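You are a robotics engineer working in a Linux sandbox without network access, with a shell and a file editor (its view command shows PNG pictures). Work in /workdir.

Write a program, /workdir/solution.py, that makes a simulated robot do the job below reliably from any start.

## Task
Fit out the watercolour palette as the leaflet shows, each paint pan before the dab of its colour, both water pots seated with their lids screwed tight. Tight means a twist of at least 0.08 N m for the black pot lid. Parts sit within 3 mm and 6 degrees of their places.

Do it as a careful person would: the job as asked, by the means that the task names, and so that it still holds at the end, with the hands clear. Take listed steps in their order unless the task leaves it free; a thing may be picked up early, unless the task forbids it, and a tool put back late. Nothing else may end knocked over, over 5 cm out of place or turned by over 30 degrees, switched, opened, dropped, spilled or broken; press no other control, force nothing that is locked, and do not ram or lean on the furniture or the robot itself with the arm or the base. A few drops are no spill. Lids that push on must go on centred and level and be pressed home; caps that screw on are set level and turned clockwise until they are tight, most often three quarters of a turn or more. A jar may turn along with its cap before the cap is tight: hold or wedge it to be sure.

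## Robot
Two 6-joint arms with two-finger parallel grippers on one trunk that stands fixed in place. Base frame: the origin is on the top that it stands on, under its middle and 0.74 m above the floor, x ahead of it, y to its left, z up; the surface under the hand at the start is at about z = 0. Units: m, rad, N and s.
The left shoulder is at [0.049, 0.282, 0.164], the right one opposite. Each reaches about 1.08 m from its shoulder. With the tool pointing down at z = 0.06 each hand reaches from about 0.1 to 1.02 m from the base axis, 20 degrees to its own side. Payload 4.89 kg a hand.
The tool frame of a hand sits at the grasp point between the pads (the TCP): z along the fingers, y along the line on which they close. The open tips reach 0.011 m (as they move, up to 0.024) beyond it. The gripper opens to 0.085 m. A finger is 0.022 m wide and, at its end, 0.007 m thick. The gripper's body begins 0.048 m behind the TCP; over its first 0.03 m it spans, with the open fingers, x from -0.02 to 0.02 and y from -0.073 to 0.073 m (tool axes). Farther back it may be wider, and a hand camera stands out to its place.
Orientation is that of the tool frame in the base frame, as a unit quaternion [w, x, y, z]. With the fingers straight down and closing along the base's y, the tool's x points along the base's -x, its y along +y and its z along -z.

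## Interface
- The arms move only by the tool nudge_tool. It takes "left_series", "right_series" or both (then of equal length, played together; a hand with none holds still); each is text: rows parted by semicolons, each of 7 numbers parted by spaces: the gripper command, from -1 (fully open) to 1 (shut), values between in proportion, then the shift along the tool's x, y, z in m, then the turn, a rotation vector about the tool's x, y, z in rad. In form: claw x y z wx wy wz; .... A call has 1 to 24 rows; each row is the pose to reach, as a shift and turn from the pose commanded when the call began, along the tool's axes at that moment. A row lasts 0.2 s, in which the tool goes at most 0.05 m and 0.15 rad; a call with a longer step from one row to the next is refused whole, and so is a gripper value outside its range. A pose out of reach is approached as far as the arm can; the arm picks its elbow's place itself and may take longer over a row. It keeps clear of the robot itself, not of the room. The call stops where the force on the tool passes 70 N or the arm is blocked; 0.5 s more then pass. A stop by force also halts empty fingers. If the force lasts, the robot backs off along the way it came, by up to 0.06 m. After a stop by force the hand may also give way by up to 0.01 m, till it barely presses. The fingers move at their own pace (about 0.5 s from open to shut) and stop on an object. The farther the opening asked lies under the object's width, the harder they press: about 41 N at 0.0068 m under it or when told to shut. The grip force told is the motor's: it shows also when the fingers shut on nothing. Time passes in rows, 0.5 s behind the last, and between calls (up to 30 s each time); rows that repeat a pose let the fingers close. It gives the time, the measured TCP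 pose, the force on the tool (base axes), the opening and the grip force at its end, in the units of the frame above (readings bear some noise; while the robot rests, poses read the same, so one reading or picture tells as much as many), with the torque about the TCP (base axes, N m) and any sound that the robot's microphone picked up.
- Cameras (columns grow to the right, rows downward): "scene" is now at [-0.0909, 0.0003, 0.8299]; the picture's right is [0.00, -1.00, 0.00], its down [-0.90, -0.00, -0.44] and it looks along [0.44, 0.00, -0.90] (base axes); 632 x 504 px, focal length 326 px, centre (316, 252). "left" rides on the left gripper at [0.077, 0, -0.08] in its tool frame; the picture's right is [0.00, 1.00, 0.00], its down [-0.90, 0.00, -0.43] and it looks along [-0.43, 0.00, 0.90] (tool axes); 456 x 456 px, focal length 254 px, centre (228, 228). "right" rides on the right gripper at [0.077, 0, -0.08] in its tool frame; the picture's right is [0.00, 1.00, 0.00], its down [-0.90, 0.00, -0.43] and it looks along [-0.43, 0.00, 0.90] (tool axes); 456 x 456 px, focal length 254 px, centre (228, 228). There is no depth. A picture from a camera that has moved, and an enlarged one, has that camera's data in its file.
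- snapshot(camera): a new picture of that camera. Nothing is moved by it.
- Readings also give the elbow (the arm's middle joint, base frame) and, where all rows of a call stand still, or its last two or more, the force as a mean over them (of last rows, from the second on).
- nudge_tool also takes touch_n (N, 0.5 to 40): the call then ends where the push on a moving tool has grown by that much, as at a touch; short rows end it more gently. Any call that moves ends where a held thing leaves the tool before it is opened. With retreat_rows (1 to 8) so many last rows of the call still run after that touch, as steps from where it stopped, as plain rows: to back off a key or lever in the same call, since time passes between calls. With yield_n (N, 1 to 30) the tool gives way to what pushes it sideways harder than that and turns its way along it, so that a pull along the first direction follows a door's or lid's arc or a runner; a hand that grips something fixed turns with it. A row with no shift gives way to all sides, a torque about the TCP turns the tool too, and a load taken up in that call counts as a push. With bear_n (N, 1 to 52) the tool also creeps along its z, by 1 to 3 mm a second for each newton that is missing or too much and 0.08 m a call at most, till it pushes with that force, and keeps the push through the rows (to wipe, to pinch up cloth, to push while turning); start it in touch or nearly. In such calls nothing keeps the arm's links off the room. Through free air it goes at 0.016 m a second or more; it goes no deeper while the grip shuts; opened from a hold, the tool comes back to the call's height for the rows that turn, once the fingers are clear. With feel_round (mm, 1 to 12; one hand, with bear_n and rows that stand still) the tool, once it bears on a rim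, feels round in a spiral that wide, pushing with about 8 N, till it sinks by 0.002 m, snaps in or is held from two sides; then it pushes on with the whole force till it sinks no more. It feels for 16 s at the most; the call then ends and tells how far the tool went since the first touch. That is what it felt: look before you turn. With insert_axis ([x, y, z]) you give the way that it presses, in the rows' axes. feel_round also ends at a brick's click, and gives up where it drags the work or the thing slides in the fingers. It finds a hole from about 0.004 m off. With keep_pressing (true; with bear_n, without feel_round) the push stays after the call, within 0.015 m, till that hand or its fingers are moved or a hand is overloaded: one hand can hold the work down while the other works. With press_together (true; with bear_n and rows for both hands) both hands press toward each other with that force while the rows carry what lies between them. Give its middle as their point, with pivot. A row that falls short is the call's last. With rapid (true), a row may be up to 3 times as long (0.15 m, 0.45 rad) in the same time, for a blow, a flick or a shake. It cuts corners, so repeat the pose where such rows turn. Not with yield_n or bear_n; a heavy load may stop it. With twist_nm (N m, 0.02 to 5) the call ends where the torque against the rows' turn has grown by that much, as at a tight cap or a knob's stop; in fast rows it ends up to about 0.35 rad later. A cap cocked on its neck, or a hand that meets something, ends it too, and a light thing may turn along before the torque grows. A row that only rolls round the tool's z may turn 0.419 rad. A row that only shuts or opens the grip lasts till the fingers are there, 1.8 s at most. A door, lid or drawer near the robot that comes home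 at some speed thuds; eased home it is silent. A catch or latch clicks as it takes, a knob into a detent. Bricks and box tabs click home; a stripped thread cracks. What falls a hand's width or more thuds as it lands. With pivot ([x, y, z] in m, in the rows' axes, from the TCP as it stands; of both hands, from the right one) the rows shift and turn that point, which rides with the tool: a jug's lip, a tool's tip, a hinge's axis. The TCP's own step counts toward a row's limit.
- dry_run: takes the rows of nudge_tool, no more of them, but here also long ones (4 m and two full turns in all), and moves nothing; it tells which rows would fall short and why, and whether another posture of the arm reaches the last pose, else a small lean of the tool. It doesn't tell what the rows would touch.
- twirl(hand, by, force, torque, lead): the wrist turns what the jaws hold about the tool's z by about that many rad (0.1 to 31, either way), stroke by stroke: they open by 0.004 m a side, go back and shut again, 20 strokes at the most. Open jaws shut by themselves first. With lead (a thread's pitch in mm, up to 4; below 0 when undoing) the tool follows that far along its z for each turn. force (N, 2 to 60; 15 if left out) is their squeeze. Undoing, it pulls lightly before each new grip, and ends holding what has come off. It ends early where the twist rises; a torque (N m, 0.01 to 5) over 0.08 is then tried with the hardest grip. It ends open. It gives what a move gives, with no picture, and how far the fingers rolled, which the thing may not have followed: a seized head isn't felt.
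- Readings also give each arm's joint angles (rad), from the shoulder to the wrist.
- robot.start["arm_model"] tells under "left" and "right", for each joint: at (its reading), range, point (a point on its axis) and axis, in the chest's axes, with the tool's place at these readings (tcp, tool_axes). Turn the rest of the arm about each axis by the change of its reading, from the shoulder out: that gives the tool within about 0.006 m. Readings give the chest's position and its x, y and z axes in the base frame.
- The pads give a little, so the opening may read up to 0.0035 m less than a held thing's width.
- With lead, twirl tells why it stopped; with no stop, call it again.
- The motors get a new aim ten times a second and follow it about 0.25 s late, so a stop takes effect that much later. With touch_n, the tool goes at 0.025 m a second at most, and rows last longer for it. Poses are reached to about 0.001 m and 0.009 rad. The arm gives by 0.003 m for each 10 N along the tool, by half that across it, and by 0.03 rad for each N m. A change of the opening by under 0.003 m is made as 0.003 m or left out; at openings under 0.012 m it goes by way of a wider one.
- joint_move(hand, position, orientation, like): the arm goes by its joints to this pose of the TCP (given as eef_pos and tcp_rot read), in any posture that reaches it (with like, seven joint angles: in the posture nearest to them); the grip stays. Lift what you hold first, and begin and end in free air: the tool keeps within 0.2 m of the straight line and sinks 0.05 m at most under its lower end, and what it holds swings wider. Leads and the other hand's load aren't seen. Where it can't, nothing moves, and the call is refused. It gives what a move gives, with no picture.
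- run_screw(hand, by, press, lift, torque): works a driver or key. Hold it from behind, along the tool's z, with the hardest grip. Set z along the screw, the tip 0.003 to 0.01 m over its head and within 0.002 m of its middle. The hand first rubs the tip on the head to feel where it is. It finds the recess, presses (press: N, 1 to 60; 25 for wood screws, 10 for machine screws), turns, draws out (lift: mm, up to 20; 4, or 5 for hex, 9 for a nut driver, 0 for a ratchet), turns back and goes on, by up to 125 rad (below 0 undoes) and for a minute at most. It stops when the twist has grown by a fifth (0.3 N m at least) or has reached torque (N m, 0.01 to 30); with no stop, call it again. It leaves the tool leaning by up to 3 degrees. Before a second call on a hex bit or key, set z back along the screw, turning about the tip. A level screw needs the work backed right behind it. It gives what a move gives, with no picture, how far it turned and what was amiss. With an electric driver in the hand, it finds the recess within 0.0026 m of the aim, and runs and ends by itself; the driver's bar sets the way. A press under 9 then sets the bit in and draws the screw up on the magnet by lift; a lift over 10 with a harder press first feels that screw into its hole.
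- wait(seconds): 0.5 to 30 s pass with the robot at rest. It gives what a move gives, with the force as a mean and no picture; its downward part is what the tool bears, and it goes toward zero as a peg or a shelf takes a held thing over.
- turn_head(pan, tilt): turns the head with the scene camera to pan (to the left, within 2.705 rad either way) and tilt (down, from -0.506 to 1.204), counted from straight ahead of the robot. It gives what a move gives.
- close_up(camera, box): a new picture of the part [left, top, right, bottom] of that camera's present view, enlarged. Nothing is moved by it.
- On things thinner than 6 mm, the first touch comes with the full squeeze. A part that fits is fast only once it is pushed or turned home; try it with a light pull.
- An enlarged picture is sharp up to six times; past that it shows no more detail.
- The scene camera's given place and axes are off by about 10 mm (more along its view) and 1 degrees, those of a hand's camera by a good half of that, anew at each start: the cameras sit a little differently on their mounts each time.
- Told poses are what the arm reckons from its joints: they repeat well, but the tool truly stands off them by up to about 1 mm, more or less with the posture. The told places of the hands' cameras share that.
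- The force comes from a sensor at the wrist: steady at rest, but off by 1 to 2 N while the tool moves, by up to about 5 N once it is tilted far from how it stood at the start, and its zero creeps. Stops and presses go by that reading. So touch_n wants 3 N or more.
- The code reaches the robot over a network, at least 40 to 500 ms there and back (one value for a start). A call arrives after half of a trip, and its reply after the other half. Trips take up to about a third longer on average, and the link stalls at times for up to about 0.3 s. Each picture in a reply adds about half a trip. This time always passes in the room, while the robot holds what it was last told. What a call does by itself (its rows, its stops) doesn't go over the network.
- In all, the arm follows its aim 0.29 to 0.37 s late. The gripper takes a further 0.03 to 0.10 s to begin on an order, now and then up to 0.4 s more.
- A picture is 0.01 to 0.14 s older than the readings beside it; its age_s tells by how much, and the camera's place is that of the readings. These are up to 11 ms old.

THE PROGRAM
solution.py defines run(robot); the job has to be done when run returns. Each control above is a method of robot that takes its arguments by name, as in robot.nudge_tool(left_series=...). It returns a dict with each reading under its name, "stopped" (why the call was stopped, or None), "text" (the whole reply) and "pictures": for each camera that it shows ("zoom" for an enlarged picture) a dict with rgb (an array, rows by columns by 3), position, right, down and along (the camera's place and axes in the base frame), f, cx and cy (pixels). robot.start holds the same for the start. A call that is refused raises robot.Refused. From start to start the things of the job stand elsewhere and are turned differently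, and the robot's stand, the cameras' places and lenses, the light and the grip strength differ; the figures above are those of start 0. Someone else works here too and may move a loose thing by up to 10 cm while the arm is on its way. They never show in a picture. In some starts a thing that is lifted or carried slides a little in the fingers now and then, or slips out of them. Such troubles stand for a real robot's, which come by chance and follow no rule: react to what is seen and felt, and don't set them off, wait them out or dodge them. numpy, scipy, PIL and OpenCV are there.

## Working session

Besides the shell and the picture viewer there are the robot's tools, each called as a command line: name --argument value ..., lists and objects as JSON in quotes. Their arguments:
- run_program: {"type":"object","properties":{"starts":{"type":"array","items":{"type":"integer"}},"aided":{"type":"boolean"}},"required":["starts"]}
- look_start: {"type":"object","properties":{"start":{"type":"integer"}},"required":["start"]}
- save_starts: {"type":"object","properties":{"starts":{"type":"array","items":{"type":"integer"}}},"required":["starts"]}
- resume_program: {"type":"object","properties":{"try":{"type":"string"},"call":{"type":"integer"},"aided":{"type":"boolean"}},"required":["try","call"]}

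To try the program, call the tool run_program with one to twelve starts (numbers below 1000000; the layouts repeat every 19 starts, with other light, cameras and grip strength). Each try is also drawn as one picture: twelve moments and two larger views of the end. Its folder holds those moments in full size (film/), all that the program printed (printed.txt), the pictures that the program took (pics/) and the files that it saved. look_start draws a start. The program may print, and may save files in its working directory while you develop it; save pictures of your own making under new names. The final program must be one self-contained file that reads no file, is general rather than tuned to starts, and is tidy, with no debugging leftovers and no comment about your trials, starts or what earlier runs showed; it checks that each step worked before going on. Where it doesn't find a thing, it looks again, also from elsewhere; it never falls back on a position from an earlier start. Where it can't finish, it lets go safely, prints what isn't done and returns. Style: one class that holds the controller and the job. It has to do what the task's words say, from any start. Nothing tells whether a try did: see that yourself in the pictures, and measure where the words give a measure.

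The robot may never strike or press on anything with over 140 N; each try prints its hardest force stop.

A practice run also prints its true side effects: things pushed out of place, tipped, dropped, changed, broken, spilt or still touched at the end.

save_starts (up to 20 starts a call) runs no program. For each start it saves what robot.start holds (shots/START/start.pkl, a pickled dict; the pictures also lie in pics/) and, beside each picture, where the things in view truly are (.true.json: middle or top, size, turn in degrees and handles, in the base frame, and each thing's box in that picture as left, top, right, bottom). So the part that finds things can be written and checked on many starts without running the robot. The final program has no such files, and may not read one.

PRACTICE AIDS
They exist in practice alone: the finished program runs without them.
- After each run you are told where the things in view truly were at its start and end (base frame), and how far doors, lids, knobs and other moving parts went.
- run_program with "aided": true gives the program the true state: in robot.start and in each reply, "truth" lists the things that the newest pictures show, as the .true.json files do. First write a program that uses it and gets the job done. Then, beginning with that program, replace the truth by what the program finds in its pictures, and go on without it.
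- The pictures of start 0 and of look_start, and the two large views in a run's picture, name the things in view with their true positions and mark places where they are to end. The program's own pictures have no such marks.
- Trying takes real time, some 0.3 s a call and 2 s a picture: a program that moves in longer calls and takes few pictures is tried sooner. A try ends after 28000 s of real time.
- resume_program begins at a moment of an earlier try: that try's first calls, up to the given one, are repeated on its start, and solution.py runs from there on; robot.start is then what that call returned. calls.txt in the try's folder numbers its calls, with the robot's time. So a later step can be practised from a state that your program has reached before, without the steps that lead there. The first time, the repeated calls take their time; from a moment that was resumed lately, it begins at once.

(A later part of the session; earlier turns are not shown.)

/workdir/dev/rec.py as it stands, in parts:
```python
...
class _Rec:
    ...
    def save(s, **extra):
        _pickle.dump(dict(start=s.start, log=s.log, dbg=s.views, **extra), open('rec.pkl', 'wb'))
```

run_program --starts '[1029,1039,1040,1041,1042,1045,1048,1050,1051,1052,1055,1056]'

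```text
start 1029: the program ran to its end; ended at 1043 s after 765 calls; force stops 0; side effects: none; picture: runs/038_start1029/film.png
truly, at the start (base frame, m): studio palette middle [0.358, 0.022, 0.018], turned -179.0 degrees; yellow paint pan middle [0.449, 0.433, 0.014], turned -19.0 degrees; orange paint pan middle [0.327, 0.222, 0.017], turned 39.0 degrees; red paint pan middle [0.192, 0.223, 0.012], turned 5.0 degrees; pink paint pan middle [0.321, 0.366, 0.017], turned 146.0 degrees; purple paint pan middle [0.407, 0.363, 0.017], turned 93.0 degrees; blue paint pan middle [0.344, 0.438, 0.011], turned -84.0 degrees; teal paint pan middle [0.517, 0.306, 0.011], turned -9.0 degrees; beige paint pan middle [0.331, 0.281, 0.017], turned 48.0 degrees; brown paint pan middle [0.357, 0.168, 0.017], turned -128.0 degrees; grey paint pan middle [0.472, 0.367, 0.017], turned -90.0 degrees; black paint pan middle [0.251, 0.269, 0.017], turned 83.0 degrees; square water pot middle [0.428, -0.236, 0.028], turned -80.0 degrees; white mixing dish middle [0.488, -0.421, 0.015], turned -100.0 degrees; square water pot middle [0.367, -0.313, 0.028], turned 75.0 degrees; white mixing dish middle [0.356, -0.459, 0.016], turned 68.0 degrees
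truly, at the end (base frame, m): studio palette middle [0.357, 0.022, 0.018], turned -179.0 degrees; yellow paint pan middle [0.486, -0.049, 0.023], turned 1.0 degrees; orange paint pan middle [0.453, -0.05, 0.023], turned 1.0 degrees; red paint pan middle [0.42, -0.05, 0.023], turned 1.0 degrees; pink paint pan middle [0.387, -0.05, 0.023], turned -179.0 degrees; purple paint pan middle [0.354, -0.05, 0.023], turned 1.0 degrees; blue paint pan middle [0.321, -0.051, 0.023], turned -179.0 degrees; teal paint pan middle [0.485, 0.011, 0.023], turned 1.0 degrees; green paint pan middle [0.453, 0.01, 0.023], turned 1.0 degrees; beige paint pan middle [0.419, 0.01, 0.023], turned 1.0 degrees; brown paint pan middle [0.386, 0.01, 0.023], turned -179.0 degrees; grey paint pan middle [0.353, 0.009, 0.023], turned -180.0 degrees; black paint pan middle [0.32, 0.009, 0.023], turned -179.0 degrees; square water pot middle [0.246, -0.054, 0.03], turned -91.0 degrees; white mixing dish middle [0.313, 0.093, 0.024], turned -69.0 degrees; square water pot middle [0.245, 0.016, 0.03], turned 180.0 degrees
The palette is fitted out.

start 1039: the program ran to its end; ended at 971 s after 696 calls; force stops 0; side effects: none; picture: runs/038_start1039/film.png
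truly, at the start (base frame, m): studio palette middle [0.379, -0.02, 0.018], turned 88.0 degrees; yellow paint pan middle [0.369, 0.262, 0.017], turned 168.0 degrees; orange paint pan middle [0.487, 0.178, 0.017], turned 121.0 degrees; red paint pan middle [0.398, 0.435, 0.008], turned -97.0 degrees; pink paint pan middle [0.502, 0.291, 0.017], turned -43.0 degrees; purple paint pan middle [0.373, 0.348, 0.017], turned 134.0 degrees; blue paint pan middle [0.318, 0.212, 0.017], turned 123.0 degrees; green paint pan middle [0.224, 0.384, 0.017], turned -84.0 degrees; beige paint pan middle [0.454, 0.244, 0.017], turned 109.0 degrees; brown paint pan middle [0.499, 0.401, 0.017], turned 139.0 degrees; grey paint pan middle [0.447, 0.305, 0.017], turned 131.0 degrees; black paint pan middle [0.379, 0.205, 0.017], turned 74.0 degrees; square water pot middle [0.465, -0.265, 0.028], turned 61.0 degrees; white mixing dish middle [0.441, -0.461, 0.018], turned -77.0 degrees; square water pot middle [0.312, -0.4, 0.028], turned -179.0 degrees; white mixing dish middle [0.348, -0.464, 0.018], turned 22.0 degrees
truly, at the end (base frame, m): studio palette middle [0.379, -0.02, 0.018], turned 88.0 degrees; yellow paint pan middle [0.302, -0.145, 0.023], turned 87.0 degrees; orange paint pan middle [0.303, -0.112, 0.023], turned 87.0 degrees; red paint pan middle [0.304, -0.079, 0.023], turned 88.0 degrees; pink paint pan middle [0.306, -0.046, 0.023], turned -93.0 degrees; purple paint pan middle [0.307, -0.013, 0.023], turned 88.0 degrees; blue paint pan middle [0.309, 0.02, 0.023], turned 88.0 degrees; teal paint pan middle [0.361, -0.147, 0.023], turned 88.0 degrees; green paint pan middle [0.363, -0.114, 0.023], turned 87.0 degrees; beige paint pan middle [0.364, -0.082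, 0.023], turned 87.0 degrees; brown paint pan middle [0.366, -0.049, 0.023], turned 88.0 degrees; grey paint pan middle [0.367, -0.016, 0.023], turned 87.0 degrees; black paint pan middle [0.368, 0.017, 0.023], turned -92.0 degrees; square water pot middle [0.31, 0.095, 0.03], turned 177.0 degrees; white mixing dish middle [0.453, 0.02, 0.024], turned 3.0 degrees; square water pot middle [0.38, 0.092, 0.03], turned -93.0 degrees
The palette is fitted out.

start 1040: the program ran to its end; ended at 1100 s after 729 calls; force stops 0; side effects: none; picture: runs/038_start1040/film.png
truly, at the start (base frame, m): studio palette middle [0.305, -0.051, 0.018], turned -180.0 degrees; yellow paint pan middle [0.342, 0.442, 0.011], turned 86.0 degrees; orange paint pan middle [0.457, 0.151, 0.011], turned -97.0 degrees; red paint pan middle [0.283, 0.282, 0.017], turned -17.0 degrees; pink paint pan middle [0.408, 0.357, 0.017], turned -163.0 degrees; purple paint pan middle [0.452, 0.373, 0.017], turned -153.0 degrees; blue paint pan middle [0.248, 0.434, 0.014], turned 35.0 degrees; teal paint pan middle [0.224, 0.357, 0.017], turned 103.0 degrees; green paint pan middle [0.319, 0.363, 0.017], turned 124.0 degrees; beige paint pan middle [0.375, 0.203, 0.017], turned 27.0 degrees; brown paint pan middle [0.418, 0.228, 0.017], turned 174.0 degrees; grey paint pan middle [0.469, 0.31, 0.017], turned 133.0 degrees; black paint pan middle [0.179, 0.199, 0.011], turned 164.0 degrees; square water pot middle [0.486, -0.244, 0.028], turned 13.0 degrees; white mixing dish middle [0.474, -0.447, 0.018], turned -115.0 degrees; white mixing dish middle [0.362, -0.438, 0.018], turned -15.0 degrees
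truly, at the end (base frame, m): studio palette middle [0.306, -0.052, 0.018], turned 180.0 degrees; yellow paint pan middle [0.433, -0.124, 0.023], turned 0.0 degrees; orange paint pan middle [0.4, -0.124, 0.023], turned 0.0 degrees; red paint pan middle [0.367, -0.124, 0.023], turned 0.0 degrees; pink paint pan middle [0.334, -0.124, 0.023], turned 179.0 degrees; purple paint pan middle [0.301, -0.124, 0.023], turned 180.0 degrees; blue paint pan middle [0.268, -0.124, 0.023], turned -180.0 degrees; teal paint pan middle [0.433, -0.065, 0.023], turned 180.0 degrees; green paint pan middle [0.4, -0.064, 0.023], turned 180.0 degrees; beige paint pan middle [0.367, -0.064, 0.023], turned 0.0 degrees; brown paint pan middle [0.335, -0.064, 0.023], turned 179.0 degrees; grey paint pan middle [0.302, -0.063, 0.023], turned 180.0 degrees; black paint pan middle [0.268, -0.064, 0.023], turned 180.0 degrees; square water pot middle [0.193, -0.125, 0.03], turned -1.0 degrees; white mixing dish middle [0.196, 0.021, 0.024], turned -26.0 degrees; square water pot middle [0.194, -0.055, 0.03], turned 179.0 degrees
The palette is fitted out.

start 1041: the program ran to its end; ended at 1088 s after 764 calls; force stops 0; side effects: none; picture: runs/038_start1041/film.png
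truly, at the start (base frame, m): studio palette middle [0.289, 0.113, 0.018], turned -8.0 degrees; yellow paint pan middle [0.377, 0.453, 0.017], turned -36.0 degrees; orange paint pan middle [0.307, 0.413, 0.017], turned -76.0 degrees; red paint pan middle [0.181, 0.466, 0.017], turned -6.0 degrees; pink paint pan middle [0.459, 0.516, 0.015], turned -118.0 degrees; purple paint pan middle [0.326, 0.515, 0.017], turned 43.0 degrees; blue paint pan middle [0.268, 0.467, 0.017], turned 8.0 degrees; teal paint pan middle [0.176, 0.415, 0.017], turned -42.0 degrees; green paint pan middle [0.161, 0.287, 0.017], turned 52.0 degrees; beige paint pan middle [0.461, 0.412, 0.014], turned 79.0 degrees; brown paint pan middle [0.257, 0.388, 0.017], turned -139.0 degrees; grey paint pan middle [0.395, 0.304, 0.017], turned -4.0 degrees; black paint pan middle [0.226, 0.309, 0.017], turned -74.0 degrees; square water pot middle [0.343, -0.17, 0.028], turned 26.0 degrees; white mixing dish middle [0.362, -0.315, 0.018], turned -92.0 degrees; square water pot middle [0.413, -0.203, 0.028], turned -39.0 degrees
truly, at the end (base frame, m): studio palette middle [0.289, 0.112, 0.018], turned -8.0 degrees; yellow paint pan middle [0.173, 0.202, 0.023], turned -8.0 degrees; orange paint pan middle [0.205, 0.197, 0.023], turned 172.0 degrees; red paint pan middle [0.238, 0.192, 0.023], turned -8.0 degrees; pink paint pan middle [0.271, 0.188, 0.023], turned 172.0 degrees; purple paint pan middle [0.303, 0.183, 0.023], turned -8.0 degrees; blue paint pan middle [0.336, 0.178, 0.023], turned -8.0 degrees; teal paint pan middle [0.164, 0.143, 0.023], turned -8.0 degrees; green paint pan middle [0.197, 0.138, 0.023], turned 172.0 degrees; beige paint pan middle [0.23, 0.133, 0.023],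 turned -8.0 degrees; brown paint pan middle [0.262, 0.128, 0.023], turned 172.0 degrees; grey paint pan middle [0.295, 0.124, 0.023], turned -8.0 degrees; black paint pan middle [0.328, 0.119, 0.023], turned -8.0 degrees; square water pot middle [0.41, 0.169, 0.03], turned 81.0 degrees; white mixing dish middle [0.322, 0.034, 0.024], turned -71.0 degrees; square water pot middle [0.4, 0.1, 0.03], turned -9.0 degrees
The palette is fitted out.

start 1042: the program ran to its end; ended at 994 s after 720 calls; force stops 0; side effects: none; picture: runs/038_start1042/film.png
truly, at the start (base frame, m): studio palette middle [0.301, 0.087, 0.018], turned -90.0 degrees; yellow paint pan middle [0.426, 0.462, 0.017], turned 176.0 degrees; orange paint pan middle [0.491, 0.272, 0.017], turned -22.0 degrees; red paint pan middle [0.469, 0.483, 0.017], turned 171.0 degrees; pink paint pan middle [0.396, 0.325, 0.017], turned -49.0 degrees; purple paint pan middle [0.245, 0.311, 0.017], turned -129.0 degrees; teal paint pan middle [0.302, 0.468, 0.017], turned -180.0 degrees; green paint pan middle [0.488, 0.386, 0.017], turned 0.0 degrees; beige paint pan middle [0.411, 0.529, 0.016], turned -155.0 degrees; grey paint pan middle [0.218, 0.266, 0.017], turned 109.0 degrees; black paint pan middle [0.293, 0.541, 0.008], turned -91.0 degrees; square water pot middle [0.42, -0.266, 0.028], turned -61.0 degrees; white mixing dish middle [0.294, -0.362, 0.018], turned 165.0 degrees; square water pot middle [0.138, -0.284, 0.025], turned 141.0 degrees; white mixing dish middle [0.443, -0.188, 0.018], turned 42.0 degrees; red watercolour brush middle [0.198, -0.221, 0.023], turned -99.0 degrees
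truly, at the end (base frame, m): studio palette middle [0.298, 0.085, 0.018], turned -89.0 degrees; yellow paint pan middle [0.368, 0.214, 0.023], turned 91.0 degrees; orange paint pan middle [0.369, 0.181, 0.023], turned -89.0 degrees; red paint pan middle [0.369, 0.148, 0.023], turned 91.0 degrees; pink paint pan middle [0.369, 0.115, 0.023], turned -89.0 degrees; purple paint pan middle [0.37, 0.082, 0.023], turned -89.0 degrees; blue paint pan middle [0.37, 0.049, 0.023], turned 91.0 degrees; teal paint pan middle [0.308, 0.214, 0.023], turned 90.0 degrees; green paint pan middle [0.308, 0.18, 0.023], turned -89.0 degrees; beige paint pan middle [0.309, 0.147, 0.023], turned 91.0 degrees; brown paint pan middle [0.309, 0.114, 0.023], turned 91.0 degrees; grey paint pan middle [0.31, 0.081, 0.023], turned 91.0 degrees; black paint pan middle [0.31, 0.049, 0.023], turned 91.0 degrees; square water pot middle [0.373, -0.026, 0.03], turned -90.0 degrees; white mixing dish middle [0.227, -0.025, 0.024], turned -139.0 degrees; square water pot middle [0.303, -0.027, 0.03], turned 90.0 degrees
The palette is fitted out.

start 1045: the program ran to its end; ended at 978 s after 743 calls; force stops 0; side effects: none; picture: runs/038_start1045/film.png
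truly, at the start (base frame, m): studio palette middle [0.296, -0.021, 0.018], turned -174.0 degrees; yellow paint pan middle [0.353, 0.374, 0.017], turned -118.0 degrees; orange paint pan middle [0.455, 0.185, 0.017], turned 30.0 degrees; red paint pan middle [0.281, 0.209, 0.017], turned 8.0 degrees; pink paint pan middle [0.425, 0.276, 0.017], turned 28.0 degrees; purple paint pan middle [0.246, 0.387, 0.017], turned -178.0 degrees; blue paint pan middle [0.331, 0.221, 0.017], turned 43.0 degrees; teal paint pan middle [0.391, 0.204, 0.017], turned -132.0 degrees; green paint pan middle [0.194, 0.221, 0.017], turned -22.0 degrees; beige paint pan middle [0.513, 0.404, 0.011], turned 23.0 degrees; brown paint pan middle [0.357, 0.424, 0.017], turned -111.0 degrees; grey paint pan middle [0.199, 0.316, 0.017], turned -105.0 degrees; black paint pan middle [0.194, 0.437, 0.015], turned 36.0 degrees; square water pot middle [0.474, -0.238, 0.028], turned -103.0 degrees; white mixing dish middle [0.49, -0.45, 0.018], turned -117.0 degrees; square water pot middle [0.473, -0.311, 0.028], turned 56.0 degrees
truly, at the end (base frame, m): studio palette middle [0.295, -0.022, 0.018], turned -175.0 degrees; yellow paint pan middle [0.43, -0.081, 0.023], turned -175.0 degrees; orange paint pan middle [0.397, -0.084, 0.023], turned 5.0 degrees; red paint pan middle [0.364, -0.088, 0.023], turned 5.0 degrees; pink paint pan middle [0.331, -0.091, 0.023], turned 5.0 degrees; purple paint pan middle [0.298, -0.094, 0.023], turned 5.0 degrees; blue paint pan middle [0.265, -0.097, 0.023], turned 5.0 degrees; teal paint pan middle [0.424, -0.022, 0.023], turned -175.0 degrees; green paint pan middle [0.391, -0.025, 0.023], turned 5.0 degrees; beige paint pan middle [0.358, -0.028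, 0.023], turned -175.0 degrees; brown paint pan middle [0.325, -0.031, 0.023], turned -175.0 degrees; grey paint pan middle [0.292, -0.034, 0.023], turned 5.0 degrees; black paint pan middle [0.259, -0.037, 0.023], turned -175.0 degrees; square water pot middle [0.191, -0.106, 0.03], turned -85.0 degrees; white mixing dish middle [0.179, 0.04, 0.024], turned -55.0 degrees; square water pot middle [0.184, -0.036, 0.03], turned -176.0 degrees
The palette is fitted out.

start 1048: the program ran to its end; ended at 889 s after 671 calls; force stops 0; side effects: none; picture: runs/038_start1048/film.png
truly, at the start (base frame, m): studio palette middle [0.358, 0.022, 0.018], turned -179.0 degrees; yellow paint pan middle [0.449, 0.433, 0.014], turned -19.0 degrees; orange paint pan middle [0.327, 0.222, 0.017], turned 39.0 degrees; red paint pan middle [0.192, 0.223, 0.012], turned 5.0 degrees; pink paint pan middle [0.321, 0.366, 0.017], turned 146.0 degrees; purple paint pan middle [0.407, 0.363, 0.017], turned 93.0 degrees; blue paint pan middle [0.344, 0.438, 0.011], turned -84.0 degrees; teal paint pan middle [0.517, 0.306, 0.011], turned -9.0 degrees; beige paint pan middle [0.331, 0.281, 0.017], turned 48.0 degrees; brown paint pan middle [0.357, 0.168, 0.017], turned -128.0 degrees; grey paint pan middle [0.472, 0.367, 0.017], turned -90.0 degrees; black paint pan middle [0.251, 0.269, 0.017], turned 83.0 degrees; square water pot middle [0.428, -0.236, 0.028], turned -80.0 degrees; white mixing dish middle [0.488, -0.421, 0.015], turned -100.0 degrees; square water pot middle [0.367, -0.313, 0.028], turned 75.0 degrees; white mixing dish middle [0.356, -0.459, 0.016], turned 68.0 degrees
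truly, at the end (base frame, m): studio palette middle [0.358, 0.022, 0.018], turned -179.0 degrees; yellow paint pan middle [0.487, -0.049, 0.023], turned 1.0 degrees; orange paint pan middle [0.453, -0.049, 0.023], turned 1.0 degrees; red paint pan middle [0.42, -0.05, 0.023], turned 0.0 degrees; pink paint pan middle [0.388, -0.05, 0.023], turned -180.0 degrees; purple paint pan middle [0.355, -0.05, 0.023], turned 0.0 degrees; blue paint pan middle [0.322, -0.051, 0.023], turned -180.0 degrees; teal paint pan middle [0.486, 0.011, 0.023], turned 1.0 degrees; green paint pan middle [0.453, 0.011, 0.023], turned 1.0 degrees; beige paint pan middle [0.42, 0.01, 0.023], turned 1.0 degrees; brown paint pan middle [0.387, 0.01, 0.023], turned -179.0 degrees; grey paint pan middle [0.354, 0.009, 0.023], turned -179.0 degrees; black paint pan middle [0.321, 0.009, 0.023], turned 1.0 degrees; square water pot middle [0.247, -0.053, 0.03], turned -91.0 degrees; white mixing dish middle [0.313, 0.094, 0.024], turned -42.0 degrees; square water pot middle [0.246, 0.017, 0.03], turned 180.0 degrees
The palette is fitted out.

start 1050: the program ran to its end; ended at 987 s after 717 calls; force stops 0; side effects: none; picture: runs/038_start1050/film.png
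truly, at the start (base frame, m): studio palette middle [0.29, -0.022, 0.018], turned -86.0 degrees; yellow paint pan middle [0.479, 0.174, 0.017], turned 128.0 degrees; orange paint pan middle [0.484, 0.269, 0.017], turned 168.0 degrees; red paint pan middle [0.38, 0.402, 0.017], turned 88.0 degrees; pink paint pan middle [0.463, 0.42, 0.017], turned 167.0 degrees; purple paint pan middle [0.347, 0.254, 0.017], turned 88.0 degrees; teal paint pan middle [0.289, 0.267, 0.017], turned 161.0 degrees; green paint pan middle [0.42, 0.148, 0.008], turned 89.0 degrees; beige paint pan middle [0.363, 0.342, 0.017], turned -36.0 degrees; brown paint pan middle [0.317, 0.17, 0.017], turned -132.0 degrees; grey paint pan middle [0.526, 0.403, 0.011], turned 162.0 degrees; black paint pan middle [0.428, 0.361, 0.017], turned -95.0 degrees; square water pot middle [0.451, -0.338, 0.028], turned 80.0 degrees; white mixing dish middle [0.465, -0.439, 0.017], turned -45.0 degrees; square water pot middle [0.325, -0.335, 0.028], turned -75.0 degrees; red watercolour brush middle [0.209, -0.324, 0.023], turned -98.0 degrees
truly, at the end (base frame, m): studio palette middle [0.29, -0.022, 0.018], turned -86.0 degrees; yellow paint pan middle [0.353, 0.111, 0.023], turned 94.0 degrees; orange paint pan middle [0.355, 0.078, 0.023], turned 94.0 degrees; red paint pan middle [0.358, 0.045, 0.023], turned -86.0 degrees; pink paint pan middle [0.36, 0.012, 0.023], turned 94.0 degrees; purple paint pan middle [0.362, -0.021, 0.023], turned 94.0 degrees; blue paint pan middle [0.364, -0.054, 0.023], turned 94.0 degrees; teal paint pan middle [0.293, 0.107, 0.023], turned 94.0 degrees; green paint pan middle [0.295, 0.074, 0.023], turned 94.0 degrees; beige paint pan middle [0.298, 0.041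, 0.023], turned -86.0 degrees; brown paint pan middle [0.3, 0.008, 0.023], turned 94.0 degrees; grey paint pan middle [0.303, -0.025, 0.023], turned 94.0 degrees; black paint pan middle [0.305, -0.058, 0.023], turned 94.0 degrees; square water pot middle [0.302, -0.133, 0.03], turned 93.0 degrees; white mixing dish middle [0.226, -0.136, 0.024], turned 12.0 degrees; square water pot middle [0.372, -0.128, 0.03], turned -87.0 degrees
The palette is fitted out.

start 1051: the program ran to its end; ended at 900 s after 724 calls; force stops 0; side effects: none; picture: runs/038_start1051/film.png
truly, at the start (base frame, m): studio palette middle [0.301, 0.028, 0.018], turned -91.0 degrees; yellow paint pan middle [0.456, 0.388, 0.017], turned -107.0 degrees; orange paint pan middle [0.307, 0.216, 0.017], turned -154.0 degrees; red paint pan middle [0.41, 0.464, 0.017], turned 40.0 degrees; pink paint pan middle [0.233, 0.315, 0.017], turned 171.0 degrees; purple paint pan middle [0.412, 0.274, 0.017], turned 100.0 degrees; blue paint pan middle [0.319, 0.293, 0.017], turned -47.0 degrees; teal paint pan middle [0.442, 0.338, 0.017], turned -82.0 degrees; green paint pan middle [0.259, 0.416, 0.017], turned 126.0 degrees; brown paint pan middle [0.364, 0.47, 0.017], turned 16.0 degrees; grey paint pan middle [0.444, 0.227, 0.017], turned -32.0 degrees; black paint pan middle [0.513, 0.359, 0.013], turned 35.0 degrees; square water pot middle [0.306, -0.193, 0.028], turned 13.0 degrees; white mixing dish middle [0.422, -0.372, 0.018], turned 23.0 degrees; square water pot middle [0.455, -0.274, 0.028], turned 30.0 degrees; white mixing dish middle [0.33, -0.386, 0.018], turned -140.0 degrees
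truly, at the end (base frame, m): studio palette middle [0.302, 0.029, 0.018], turned -91.0 degrees; yellow paint pan middle [0.375, 0.156, 0.023], turned 89.0 degrees; orange paint pan middle [0.375, 0.123, 0.023], turned 89.0 degrees; red paint pan middle [0.374, 0.09, 0.023], turned -91.0 degrees; pink paint pan middle [0.374, 0.057, 0.023], turned 89.0 degrees; purple paint pan middle [0.373, 0.024, 0.023], turned 89.0 degrees; blue paint pan middle [0.373, -0.009, 0.023], turned -91.0 degrees; teal paint pan middle [0.315, 0.157, 0.023], turned 89.0 degrees; green paint pan middle [0.314, 0.124, 0.023], turned 89.0 degrees; beige paint pan middle [0.315, 0.091, 0.023], turned 89.0 degrees; brown paint pan middle [0.314, 0.058, 0.023], turned -91.0 degrees; grey paint pan middle [0.314, 0.025, 0.023], turned -91.0 degrees; black paint pan middle [0.313, -0.008, 0.023], turned -91.0 degrees; square water pot middle [0.374, -0.084, 0.03], turned -2.0 degrees; white mixing dish middle [0.227, -0.08, 0.024], turned 78.0 degrees; square water pot middle [0.304, -0.083, 0.03], turned -2.0 degrees
The palette is fitted out.

start 1052: the program ran to its end; ended at 981 s after 733 calls; force stops 0; side effects: none; picture: runs/038_start1052/film.png
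truly, at the start (base frame, m): studio palette middle [0.306, -0.025, 0.018], turned -13.0 degrees; yellow paint pan middle [0.334, 0.377, 0.017], turned -79.0 degrees; orange paint pan middle [0.476, 0.24, 0.017], turned 122.0 degrees; red paint pan middle [0.476, 0.34, 0.017], turned 70.0 degrees; pink paint pan middle [0.482, 0.154, 0.011], turned -91.0 degrees; purple paint pan middle [0.345, 0.316, 0.017], turned -70.0 degrees; blue paint pan middle [0.315, 0.229, 0.017], turned -67.0 degrees; teal paint pan middle [0.45, 0.431, 0.014], turned 16.0 degrees; green paint pan middle [0.405, 0.345, 0.017], turned -88.0 degrees; beige paint pan middle [0.195, 0.306, 0.014], turned -52.0 degrees; brown paint pan middle [0.397, 0.424, 0.017], turned 77.0 degrees; grey paint pan middle [0.281, 0.419, 0.017], turned 106.0 degrees; black paint pan middle [0.4, 0.201, 0.017], turned -119.0 degrees; square water pot middle [0.399, -0.35, 0.028], turned 15.0 degrees; white mixing dish middle [0.481, -0.417, 0.018], turned -40.0 degrees; square water pot middle [0.46, -0.329, 0.028], turned 74.0 degrees
truly, at the end (base frame, m): studio palette middle [0.303, -0.024, 0.018], turned -12.0 degrees; yellow paint pan middle [0.193, 0.073, 0.023], turned 168.0 degrees; orange paint pan middle [0.225, 0.067, 0.023], turned 168.0 degrees; red paint pan middle [0.258, 0.06, 0.023], turned -12.0 degrees; pink paint pan middle [0.29, 0.053, 0.023], turned -12.0 degrees; purple paint pan middle [0.322, 0.046, 0.023], turned -12.0 degrees; blue paint pan middle [0.354, 0.039, 0.023], turned -12.0 degrees; teal paint pan middle [0.181, 0.015, 0.023], turned -12.0 degrees; green paint pan middle [0.213, 0.008, 0.023], turned 168.0 degrees; beige paint pan middle [0.245, 0.001, 0.023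], turned -12.0 degrees; brown paint pan middle [0.277, -0.006, 0.023], turned -12.0 degrees; grey paint pan middle [0.31, -0.013, 0.023], turned 168.0 degrees; black paint pan middle [0.342, -0.02, 0.023], turned 168.0 degrees; square water pot middle [0.414, -0.043, 0.03], turned -13.0 degrees; white mixing dish middle [0.331, -0.103, 0.024], turned 5.0 degrees; square water pot middle [0.428, 0.025, 0.03], turned 167.0 degrees
The palette is fitted out.

start 1055: the program ran to its end; ended at 935 s after 726 calls; force stops 0; side effects: none; picture: runs/038_start1055/film.png
truly, at the start (base frame, m): studio palette middle [0.318, 0.085, 0.018], turned -90.0 degrees; orange paint pan middle [0.346, 0.502, 0.017], turned -22.0 degrees; red paint pan middle [0.369, 0.45, 0.017], turned -128.0 degrees; pink paint pan middle [0.272, 0.283, 0.017], turned -115.0 degrees; blue paint pan middle [0.318, 0.336, 0.017], turned 75.0 degrees; teal paint pan middle [0.413, 0.432, 0.017], turned -175.0 degrees; green paint pan middle [0.354, 0.284, 0.017], turned -141.0 degrees; beige paint pan middle [0.433, 0.387, 0.017], turned 4.0 degrees; brown paint pan middle [0.421, 0.533, 0.017], turned 44.0 degrees; grey paint pan middle [0.407, 0.321, 0.017], turned 126.0 degrees; black paint pan middle [0.503, 0.384, 0.013], turned -28.0 degrees; square water pot middle [0.438, -0.187, 0.028], turned -149.0 degrees; white mixing dish middle [0.453, -0.36, 0.017], turned 4.0 degrees; square water pot middle [0.394, -0.252, 0.028], turned -149.0 degrees; white mixing dish middle [0.333, -0.31, 0.018], turned -88.0 degrees; red watercolour brush middle [0.2, -0.225, 0.023], turned -88.0 degrees
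truly, at the end (base frame, m): studio palette middle [0.318, 0.085, 0.018], turned -90.0 degrees; yellow paint pan middle [0.39, 0.213, 0.023], turned 90.0 degrees; orange paint pan middle [0.39, 0.18, 0.023], turned -90.0 degrees; red paint pan middle [0.39, 0.147, 0.023], turned 91.0 degrees; pink paint pan middle [0.39, 0.114, 0.023], turned 90.0 degrees; purple paint pan middle [0.39, 0.081, 0.023], turned -90.0 degrees; blue paint pan middle [0.39, 0.048, 0.023], turned -90.0 degrees; teal paint pan middle [0.329, 0.213, 0.023], turned 90.0 degrees; green paint pan middle [0.33, 0.18, 0.023], turned 90.0 degrees; beige paint pan middle [0.33, 0.147, 0.023], turned -90.0 degrees; brown paint pan middle [0.33, 0.114, 0.023], turned -90.0 degrees; grey paint pan middle [0.33, 0.081, 0.023], turned 90.0 degrees; black paint pan middle [0.33, 0.048, 0.023], turned -90.0 degrees; square water pot middle [0.392, -0.027, 0.03], turned 179.0 degrees; white mixing dish middle [0.247, -0.025, 0.024], turned 161.0 degrees; square water pot middle [0.322, -0.027, 0.03], turned -180.0 degrees
The palette is fitted out.

start 1056: the program ran to its end; ended at 894 s after 704 calls; force stops 0; side effects: none; picture: runs/038_start1056/film.png
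truly, at the start (base frame, m): studio palette middle [0.256, -0.023, 0.018], turned -87.0 degrees; yellow paint pan middle [0.455, 0.409, 0.017], turned 35.0 degrees; orange paint pan middle [0.432, 0.161, 0.015], turned 36.0 degrees; red paint pan middle [0.451, 0.243, 0.017], turned 168.0 degrees; pink paint pan middle [0.292, 0.216, 0.017], turned 59.0 degrees; purple paint pan middle [0.231, 0.325, 0.017], turned 110.0 degrees; teal paint pan middle [0.515, 0.309, 0.013], turned -126.0 degrees; green paint pan middle [0.383, 0.437, 0.013], turned -138.0 degrees; beige paint pan middle [0.401, 0.341, 0.017], turned 86.0 degrees; brown paint pan middle [0.316, 0.167, 0.017], turned 88.0 degrees; grey paint pan middle [0.35, 0.359, 0.017], turned 149.0 degrees; black paint pan middle [0.281, 0.36, 0.017], turned -41.0 degrees; square water pot middle [0.477, -0.228, 0.028], turned 87.0 degrees; white mixing dish middle [0.505, -0.392, 0.018], turned 35.0 degrees; square water pot middle [0.447, -0.303, 0.028], turned 64.0 degrees; white mixing dish middle [0.36, -0.443, 0.018], turned 33.0 degrees
truly, at the end (base frame, m): studio palette middle [0.256, -0.023, 0.018], turned -87.0 degrees; yellow paint pan middle [0.321, 0.109, 0.023], turned -87.0 degrees; orange paint pan middle [0.323, 0.076, 0.023], turned -87.0 degrees; red paint pan middle [0.324, 0.043, 0.023], turned 93.0 degrees; pink paint pan middle [0.327, 0.009, 0.023], turned -87.0 degrees; purple paint pan middle [0.328, -0.023, 0.023], turned 93.0 degrees; blue paint pan middle [0.33, -0.056, 0.023], turned -87.0 degrees; teal paint pan middle [0.262, 0.106, 0.023], turned 93.0 degrees; green paint pan middle [0.264, 0.073, 0.023], turned 93.0 degrees; beige paint pan middle [0.265, 0.039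, 0.023], turned -87.0 degrees; brown paint pan middle [0.266, 0.007, 0.023], turned 92.0 degrees; grey paint pan middle [0.268, -0.026, 0.023], turned 93.0 degrees; black paint pan middle [0.27, -0.059, 0.023], turned -87.0 degrees; square water pot middle [0.335, -0.131, 0.03], turned 92.0 degrees; white mixing dish middle [0.189, -0.136, 0.024], turned 101.0 degrees; square water pot middle [0.266, -0.135, 0.03], turned 92.0 degrees
The palette is fitted out.
```

```bash
cd /workdir; export OMP_NUM_THREADS=1 OPENBLAS_NUM_THREADS=1; cat dev/chk2.py; echo ------; cat dev/extra.py; echo ------; python dev/chk2.py runs/038_*; echo; python dev/extra.py runs/038_*
```

```text
# end-state check of clean runs from their last three tiled views
exec(open('/workdir/dev/off.py').read())
d0, _ = load('runs/028_start138'); tops=[]
for run in sys.argv[1:]:
    job=PaletteJob(Fake(d0['start'])); job.palette=np.eye(4); job.make_slots([])
    z=sorted(glob.glob(run+'/pics/*_zoom.png'),key=lambda f:int(os.path.basename(f).split('_')[0]))[-12:]
    P=[pic(f) for f in z]
    views=[job.make_view('scene',[P[k:k+2],P[k+2:k+4]]) for k in (0,4,8)]
    o=np.array([v.pose[:3,3] for v in views]); 
    v=views[0]; ray=v.pose[:3,:3]@np.r_[(np.array(v.image.shape[1::-1])/2-v.centre)/v.focal,1]; mid=v.pose[:3,3]+ray*(0.02-v.pose[2,3])/ray[2]
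    M=job.models['palette']
    c=job.search(M,[frame(mid,turn(y*Z)) for y in np.radians(np.arange(0,360,2))],grid(span(0.036,0.003),span(0.036,0.003),[0]),[v],0.002)[0]
    job.palette=c; sc=[]
    seen=[job.sight_palette(v) for v in views]; pal=job.levelled(seen[0][0],0.02)
    for v,(p,s) in zip(views,seen):
        p=job.fit(M,p,[v],(0.001,0.0007,0.0005),[1,1,1,0.03,0.03,1]); v.pose=pal@inverse(p)@v.pose; sc.append(round(float(s),2))
    job.palette=pal; out=[]; pans=[]
    for s in job.slots:
        if s.kind=='pot': continue
        place=job.place_of(s); m=job.showing(s.kind,place)
        q=job.fit(m,place,views,(0.003,0.002,0.0015,0.001) if s.kind!='pan' else (0.002,0.0015,0.001),[0.005,0.005,0.003,0.1,0.1,0.1]); g=gap(job.aligned(s.kind,q,place),place)
        flag=('' if job.agreement(m,q,views,0.0008)>0.75 else '?')+('' if job.borne_out(s.kind,q,views).any() else ' REVERSED')
        if s.kind=='pan': pans.append((g[0]*1000,np.degrees(g[1])))
        else: out.append(f"{s.kind[0]}{g[0]*1000:.1f}/{np.degrees(g[1]):.0f}"+(f"(z{(q-place)[2,3]*1000:+.1f})" if s.kind=='lid' else '')+flag)
    print(run[5:],sc,'pans %.1f/%.0f'%tuple(np.max(pans,0)),*out,open(run+'/printed.txt').read().strip())
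    xs,ys=np.meshgrid(np.linspace(-0.165,0.165,440),np.linspace(0.125,-0.125,333))
    v=min(views,key=lambda v:np.linalg.norm((v.pose-pal)[:2,3]))
    im=np.clip(sample(v.image,job.project(v,carry(pal,np.dstack([xs,ys,0*xs+0.006])))),0,255).astype(np.uint8)
    cv2.putText(im,run.split('start')[1],(5,18),0,0.6,(255,255,0),2); tops.append(im)
while len(tops)%4: tops.append(tops[0]*0)
show(np.vstack([np.hstack(tops[i:i+4]) for i in range(0,len(tops),4)]))
------
import glob,sys,os
from PIL import Image, ImageDraw
rows=[]
for run in sorted(sys.argv[1:]):
    c=[l.split() for l in open(run+'/calls.txt')]; names=[x[3] for x in c]
    quads=[i for i in range(len(names)-3) if names[i:i+4]==['close_up']*4 and names[i-1]!='close_up']
    groups=[]
    for q in quads:
        if groups and q-groups[-1][-1]<12 and len(groups[-1])<3: groups[-1].append(q)
        else: groups.append([q])
    print(run[5:],len(names),'twirl',names.count('twirl'),'extra surveys at',[(g[0]+1,c[g[0]][1]) for g in groups[2:-1]])
------
038_start1029 [0.87, 0.95, 0.98] pans 0.4/1 l0.0/1(z-0.0) l0.3/1(z+0.3) b1.2/0 b0.9/0 d1.3/0 d1.2/0 The palette is fitted out.
038_start1039 [0.98, 0.92, 0.93] pans 0.6/1 l0.5/1(z+0.5) l0.7/1(z+0.6) b0.8/1 b1.2/0 d1.4/0 d1.3/0 The palette is fitted out.
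038_start1040 [0.89, 0.96, 0.98] pans 0.5/1 l0.2/1(z-0.1) l0.2/1(z+0.2) b0.8/0 b0.8/0 d1.3/0 d1.2/0 The palette is fitted out.
038_start1041 [0.88, 0.97, 0.98] pans 0.7/1 l0.2/1(z-0.1) l0.7/1(z+0.6) b0.7/1 b1.1/0 d1.2/0 d1.2/0 The palette is fitted out.
038_start1042 [0.97, 0.97, 0.96] pans 0.7/2 l0.5/0(z+0.5) l0.8/1(z+0.7) b1.1/0 b1.3/0 d1.3/0 d1.3/0 The palette is fitted out.
038_start1045 [0.88, 0.95, 0.97] pans 0.6/1 l0.2/1(z+0.1) l0.3/1(z+0.3) b1.0/0 b0.8/0 d1.3/0 d1.2/0 The palette is fitted out.
038_start1048 [0.89, 0.95, 0.98] pans 0.6/1 l0.1/1(z+0.0) l0.2/1(z+0.2) b1.0/0 b0.5/0 d1.3/0 d1.2/0 The palette is fitted out.
038_start1050 [0.95, 0.97, 0.97] pans 0.7/1 l0.2/1(z+0.1) l0.3/1(z-0.2) b0.7/0 b0.5/0 d1.5/0 d1.4/0 The palette is fitted out.
038_start1051 [0.95, 0.96, 0.96] pans 0.7/1 l0.3/1(z+0.3) l0.3/1(z-0.3) b0.9/0 b1.1/1 d1.6/1 d1.5/0 The palette is fitted out.
038_start1052 [0.96, 0.97, 0.92] pans 0.6/1 l0.5/2(z+0.3) l0.8/1(z+0.6) b0.7/1 b0.8/0 d1.2/0 d1.2/0 The palette is fitted out.
038_start1055 [0.98, 0.98, 0.97] pans 0.6/1 l0.4/1(z+0.4) l0.9/1(z+0.6) b0.9/0 b0.8/0 d1.3/0 d1.2/0 The palette is fitted out.
038_start1056 [0.96, 0.98, 0.97] pans 0.7/1 l0.1/1(z+0.1) l0.2/1(z-0.2) b0.7/0 b0.6/0 d1.4/0 d1.3/0 The palette is fitted out.

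038_start1029 765 twirl 0 extra surveys at [(88, '129.4'), (516, '678.4')]
038_start1039 696 twirl 0 extra surveys at []
038_start1040 729 twirl 0 extra surveys at [(204, '308.8')]
038_start1041 764 twirl 0 extra surveys at []
038_start1042 720 twirl 0 extra surveys at []
038_start1045 743 twirl 0 extra surveys at []
038_start1048 671 twirl 0 extra surveys at []
038_start1050 717 twirl 0 extra surveys at []
038_start1051 724 twirl 0 extra surveys at [(165, '209.7'), (340, '410.5')]
038_start1052 733 twirl 0 extra surveys at []
038_start1055 726 twirl 0 extra surveys at []
038_start1056 704 twirl 0 extra surveys at [(171, '222.1')]
```

View /tmp/v.png

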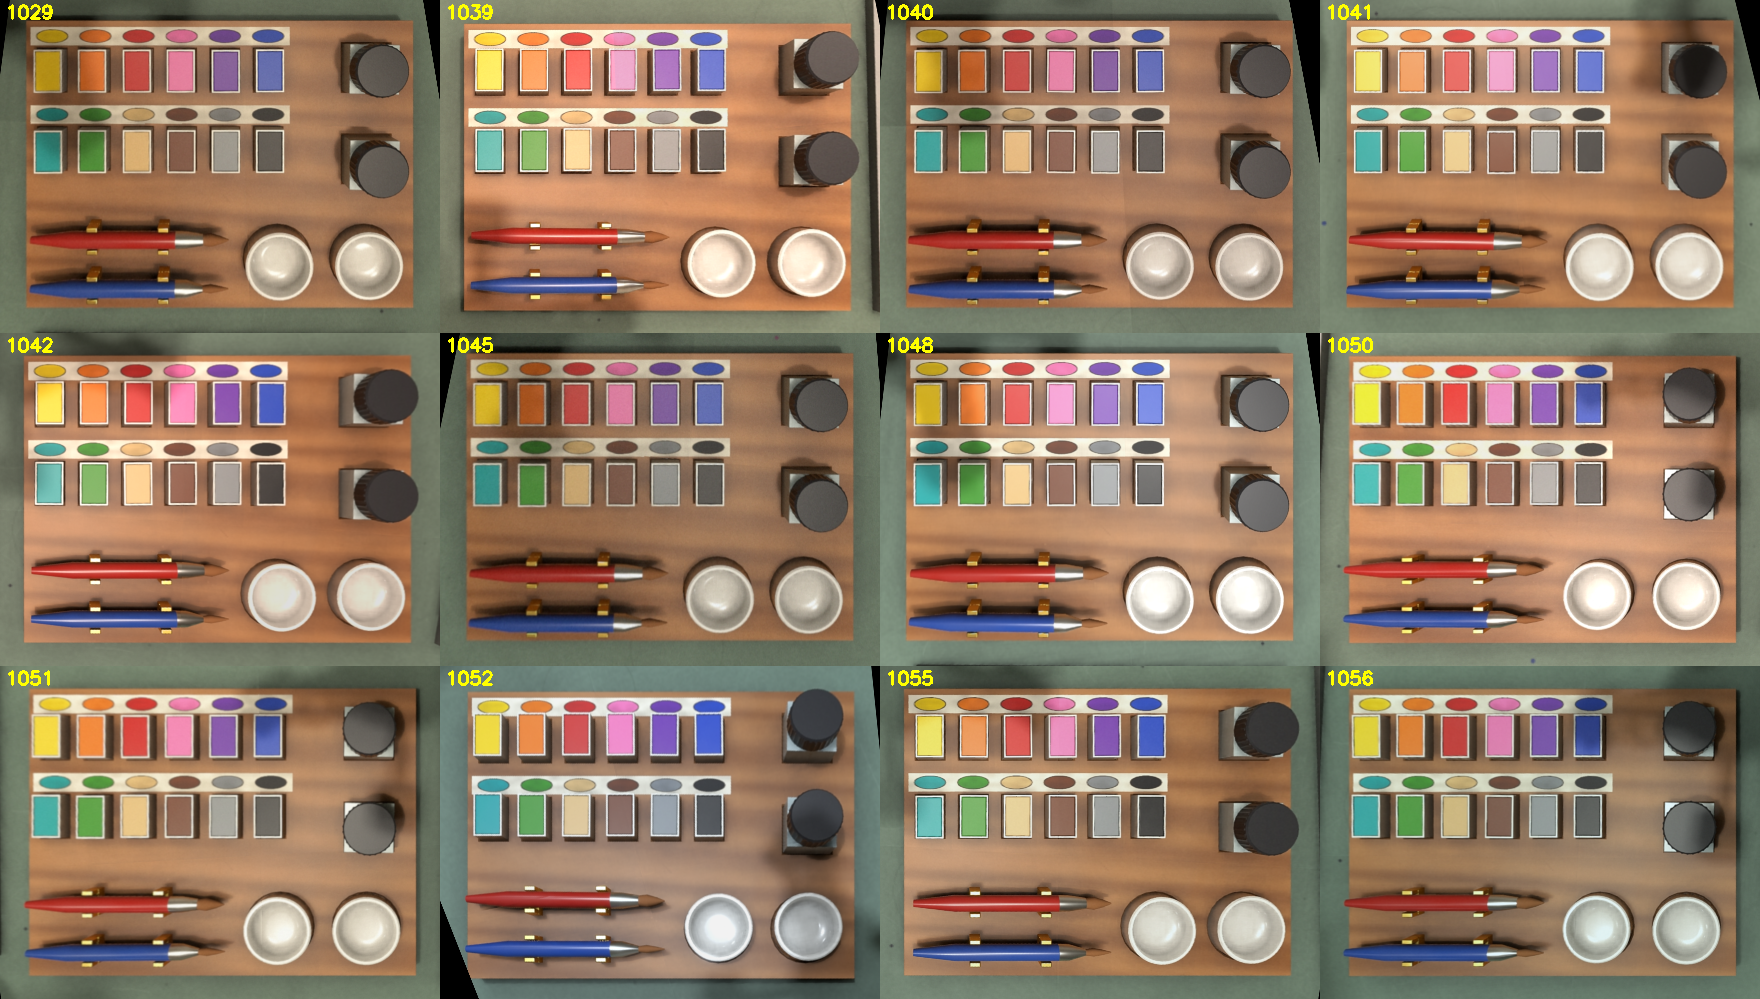

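```bash
cd /workdir; export OMP_NUM_THREADS=1 OPENBLAS_NUM_THREADS=1; cat > dev/u9.py <<'E'
import glob,os,sys
import numpy as np, cv2
from PIL import Image
for run in sorted(glob.glob('runs/038_*'))+['runs/036_start1029']:
    names=[l.split()[3] for l in open(run+'/calls.txt')]
    pairs=[i for i in range(len(names)-2) if names[i:i+2]==['close_up','snapshot']]
    after=[i+1 for i in pairs if names[i-4:i]!=['nudge_tool']*0 and names[i-3:i]==['nudge_tool','nudge_tool','wait'] and names[i-4]!='dry_run']
    print(run[5:],'pairs',len(pairs),'looks after release',len(after))
rows=[]
for s,c in ((1029,88),(1029,516),(1040,204),(1051,165),(1051,340),(1056,171)):
    run=f'runs/038_start{s}'; L=[l.split() for l in open(run+'/calls.txt')]; names=[l[3] for l in L]
    print(s,c,' '.join(f"{l[0]}:{l[3][:5]}" for l in L[c-16:c]))
    zooms=sorted(glob.glob(run+'/pics/*_zoom.png'),key=lambda f:int(os.path.basename(f).split('_')[0]))
    calls=[i+1 for i,n in enumerate(names) if n=='close_up']; k=calls.index(c); ims=[]
    for j in list(range(k-3,k+4))+list(range(k+12,k+15)):
        im=cv2.resize(np.array(Image.open(zooms[j]).convert('RGB')),(190,190),interpolation=cv2.INTER_AREA); cv2.putText(im,f'{s} {calls[j]}',(3,14),0,0.5,(255,255,0),1); ims.append(im)
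    rows.append(np.hstack(ims))
Image.fromarray(np.vstack(rows)).save('/tmp/v.png')
E
python dev/u9.py
```

```text
038_start1029 pairs 41 looks after release 16
038_start1039 pairs 40 looks after release 18
038_start1040 pairs 40 looks after release 18
038_start1041 pairs 42 looks after release 19
038_start1042 pairs 42 looks after release 20
038_start1045 pairs 41 looks after release 18
038_start1048 pairs 40 looks after release 19
038_start1050 pairs 42 looks after release 17
038_start1051 pairs 40 looks after release 18
038_start1052 pairs 44 looks after release 17
038_start1055 pairs 44 looks after release 18
038_start1056 pairs 40 looks after release 16
036_start1029 pairs 70 looks after release 26
1029 88 73:wait 74:close 75:close 76:close 77:close 78:dry_r 79:nudge 80:wait 81:close 82:close 83:close 84:close 85:dry_r 86:nudge 87:wait 88:close
1029 516 501:close 502:snaps 503:nudge 504:wait 505:nudge 506:nudge 507:wait 508:nudge 509:nudge 510:wait 511:close 512:snaps 513:dry_r 514:nudge 515:wait 516:close
1040 204 189:nudge 190:nudge 191:wait 192:nudge 193:nudge 194:wait 195:close 196:snaps 197:dry_r 198:nudge 199:wait 200:close 201:dry_r 202:nudge 203:wait 204:close
1051 165 150:close 151:snaps 152:dry_r 153:nudge 154:wait 155:close 156:dry_r 157:nudge 158:nudge 159:nudge 160:wait 161:wait 162:dry_r 163:nudge 164:wait 165:close
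1051 340 325:nudge 326:wait 327:close 328:snaps 329:dry_r 330:nudge 331:wait 332:close 333:dry_r 334:nudge 335:wait 336:close 337:dry_r 338:nudge 339:wait 340:close
1056 171 156:wait 157:close 158:snaps 159:dry_r 160:nudge 161:wait 162:close 163:dry_r 164:nudge 165:nudge 166:nudge 167:nudge 168:dry_r 169:nudge 170:wait 171:close
```

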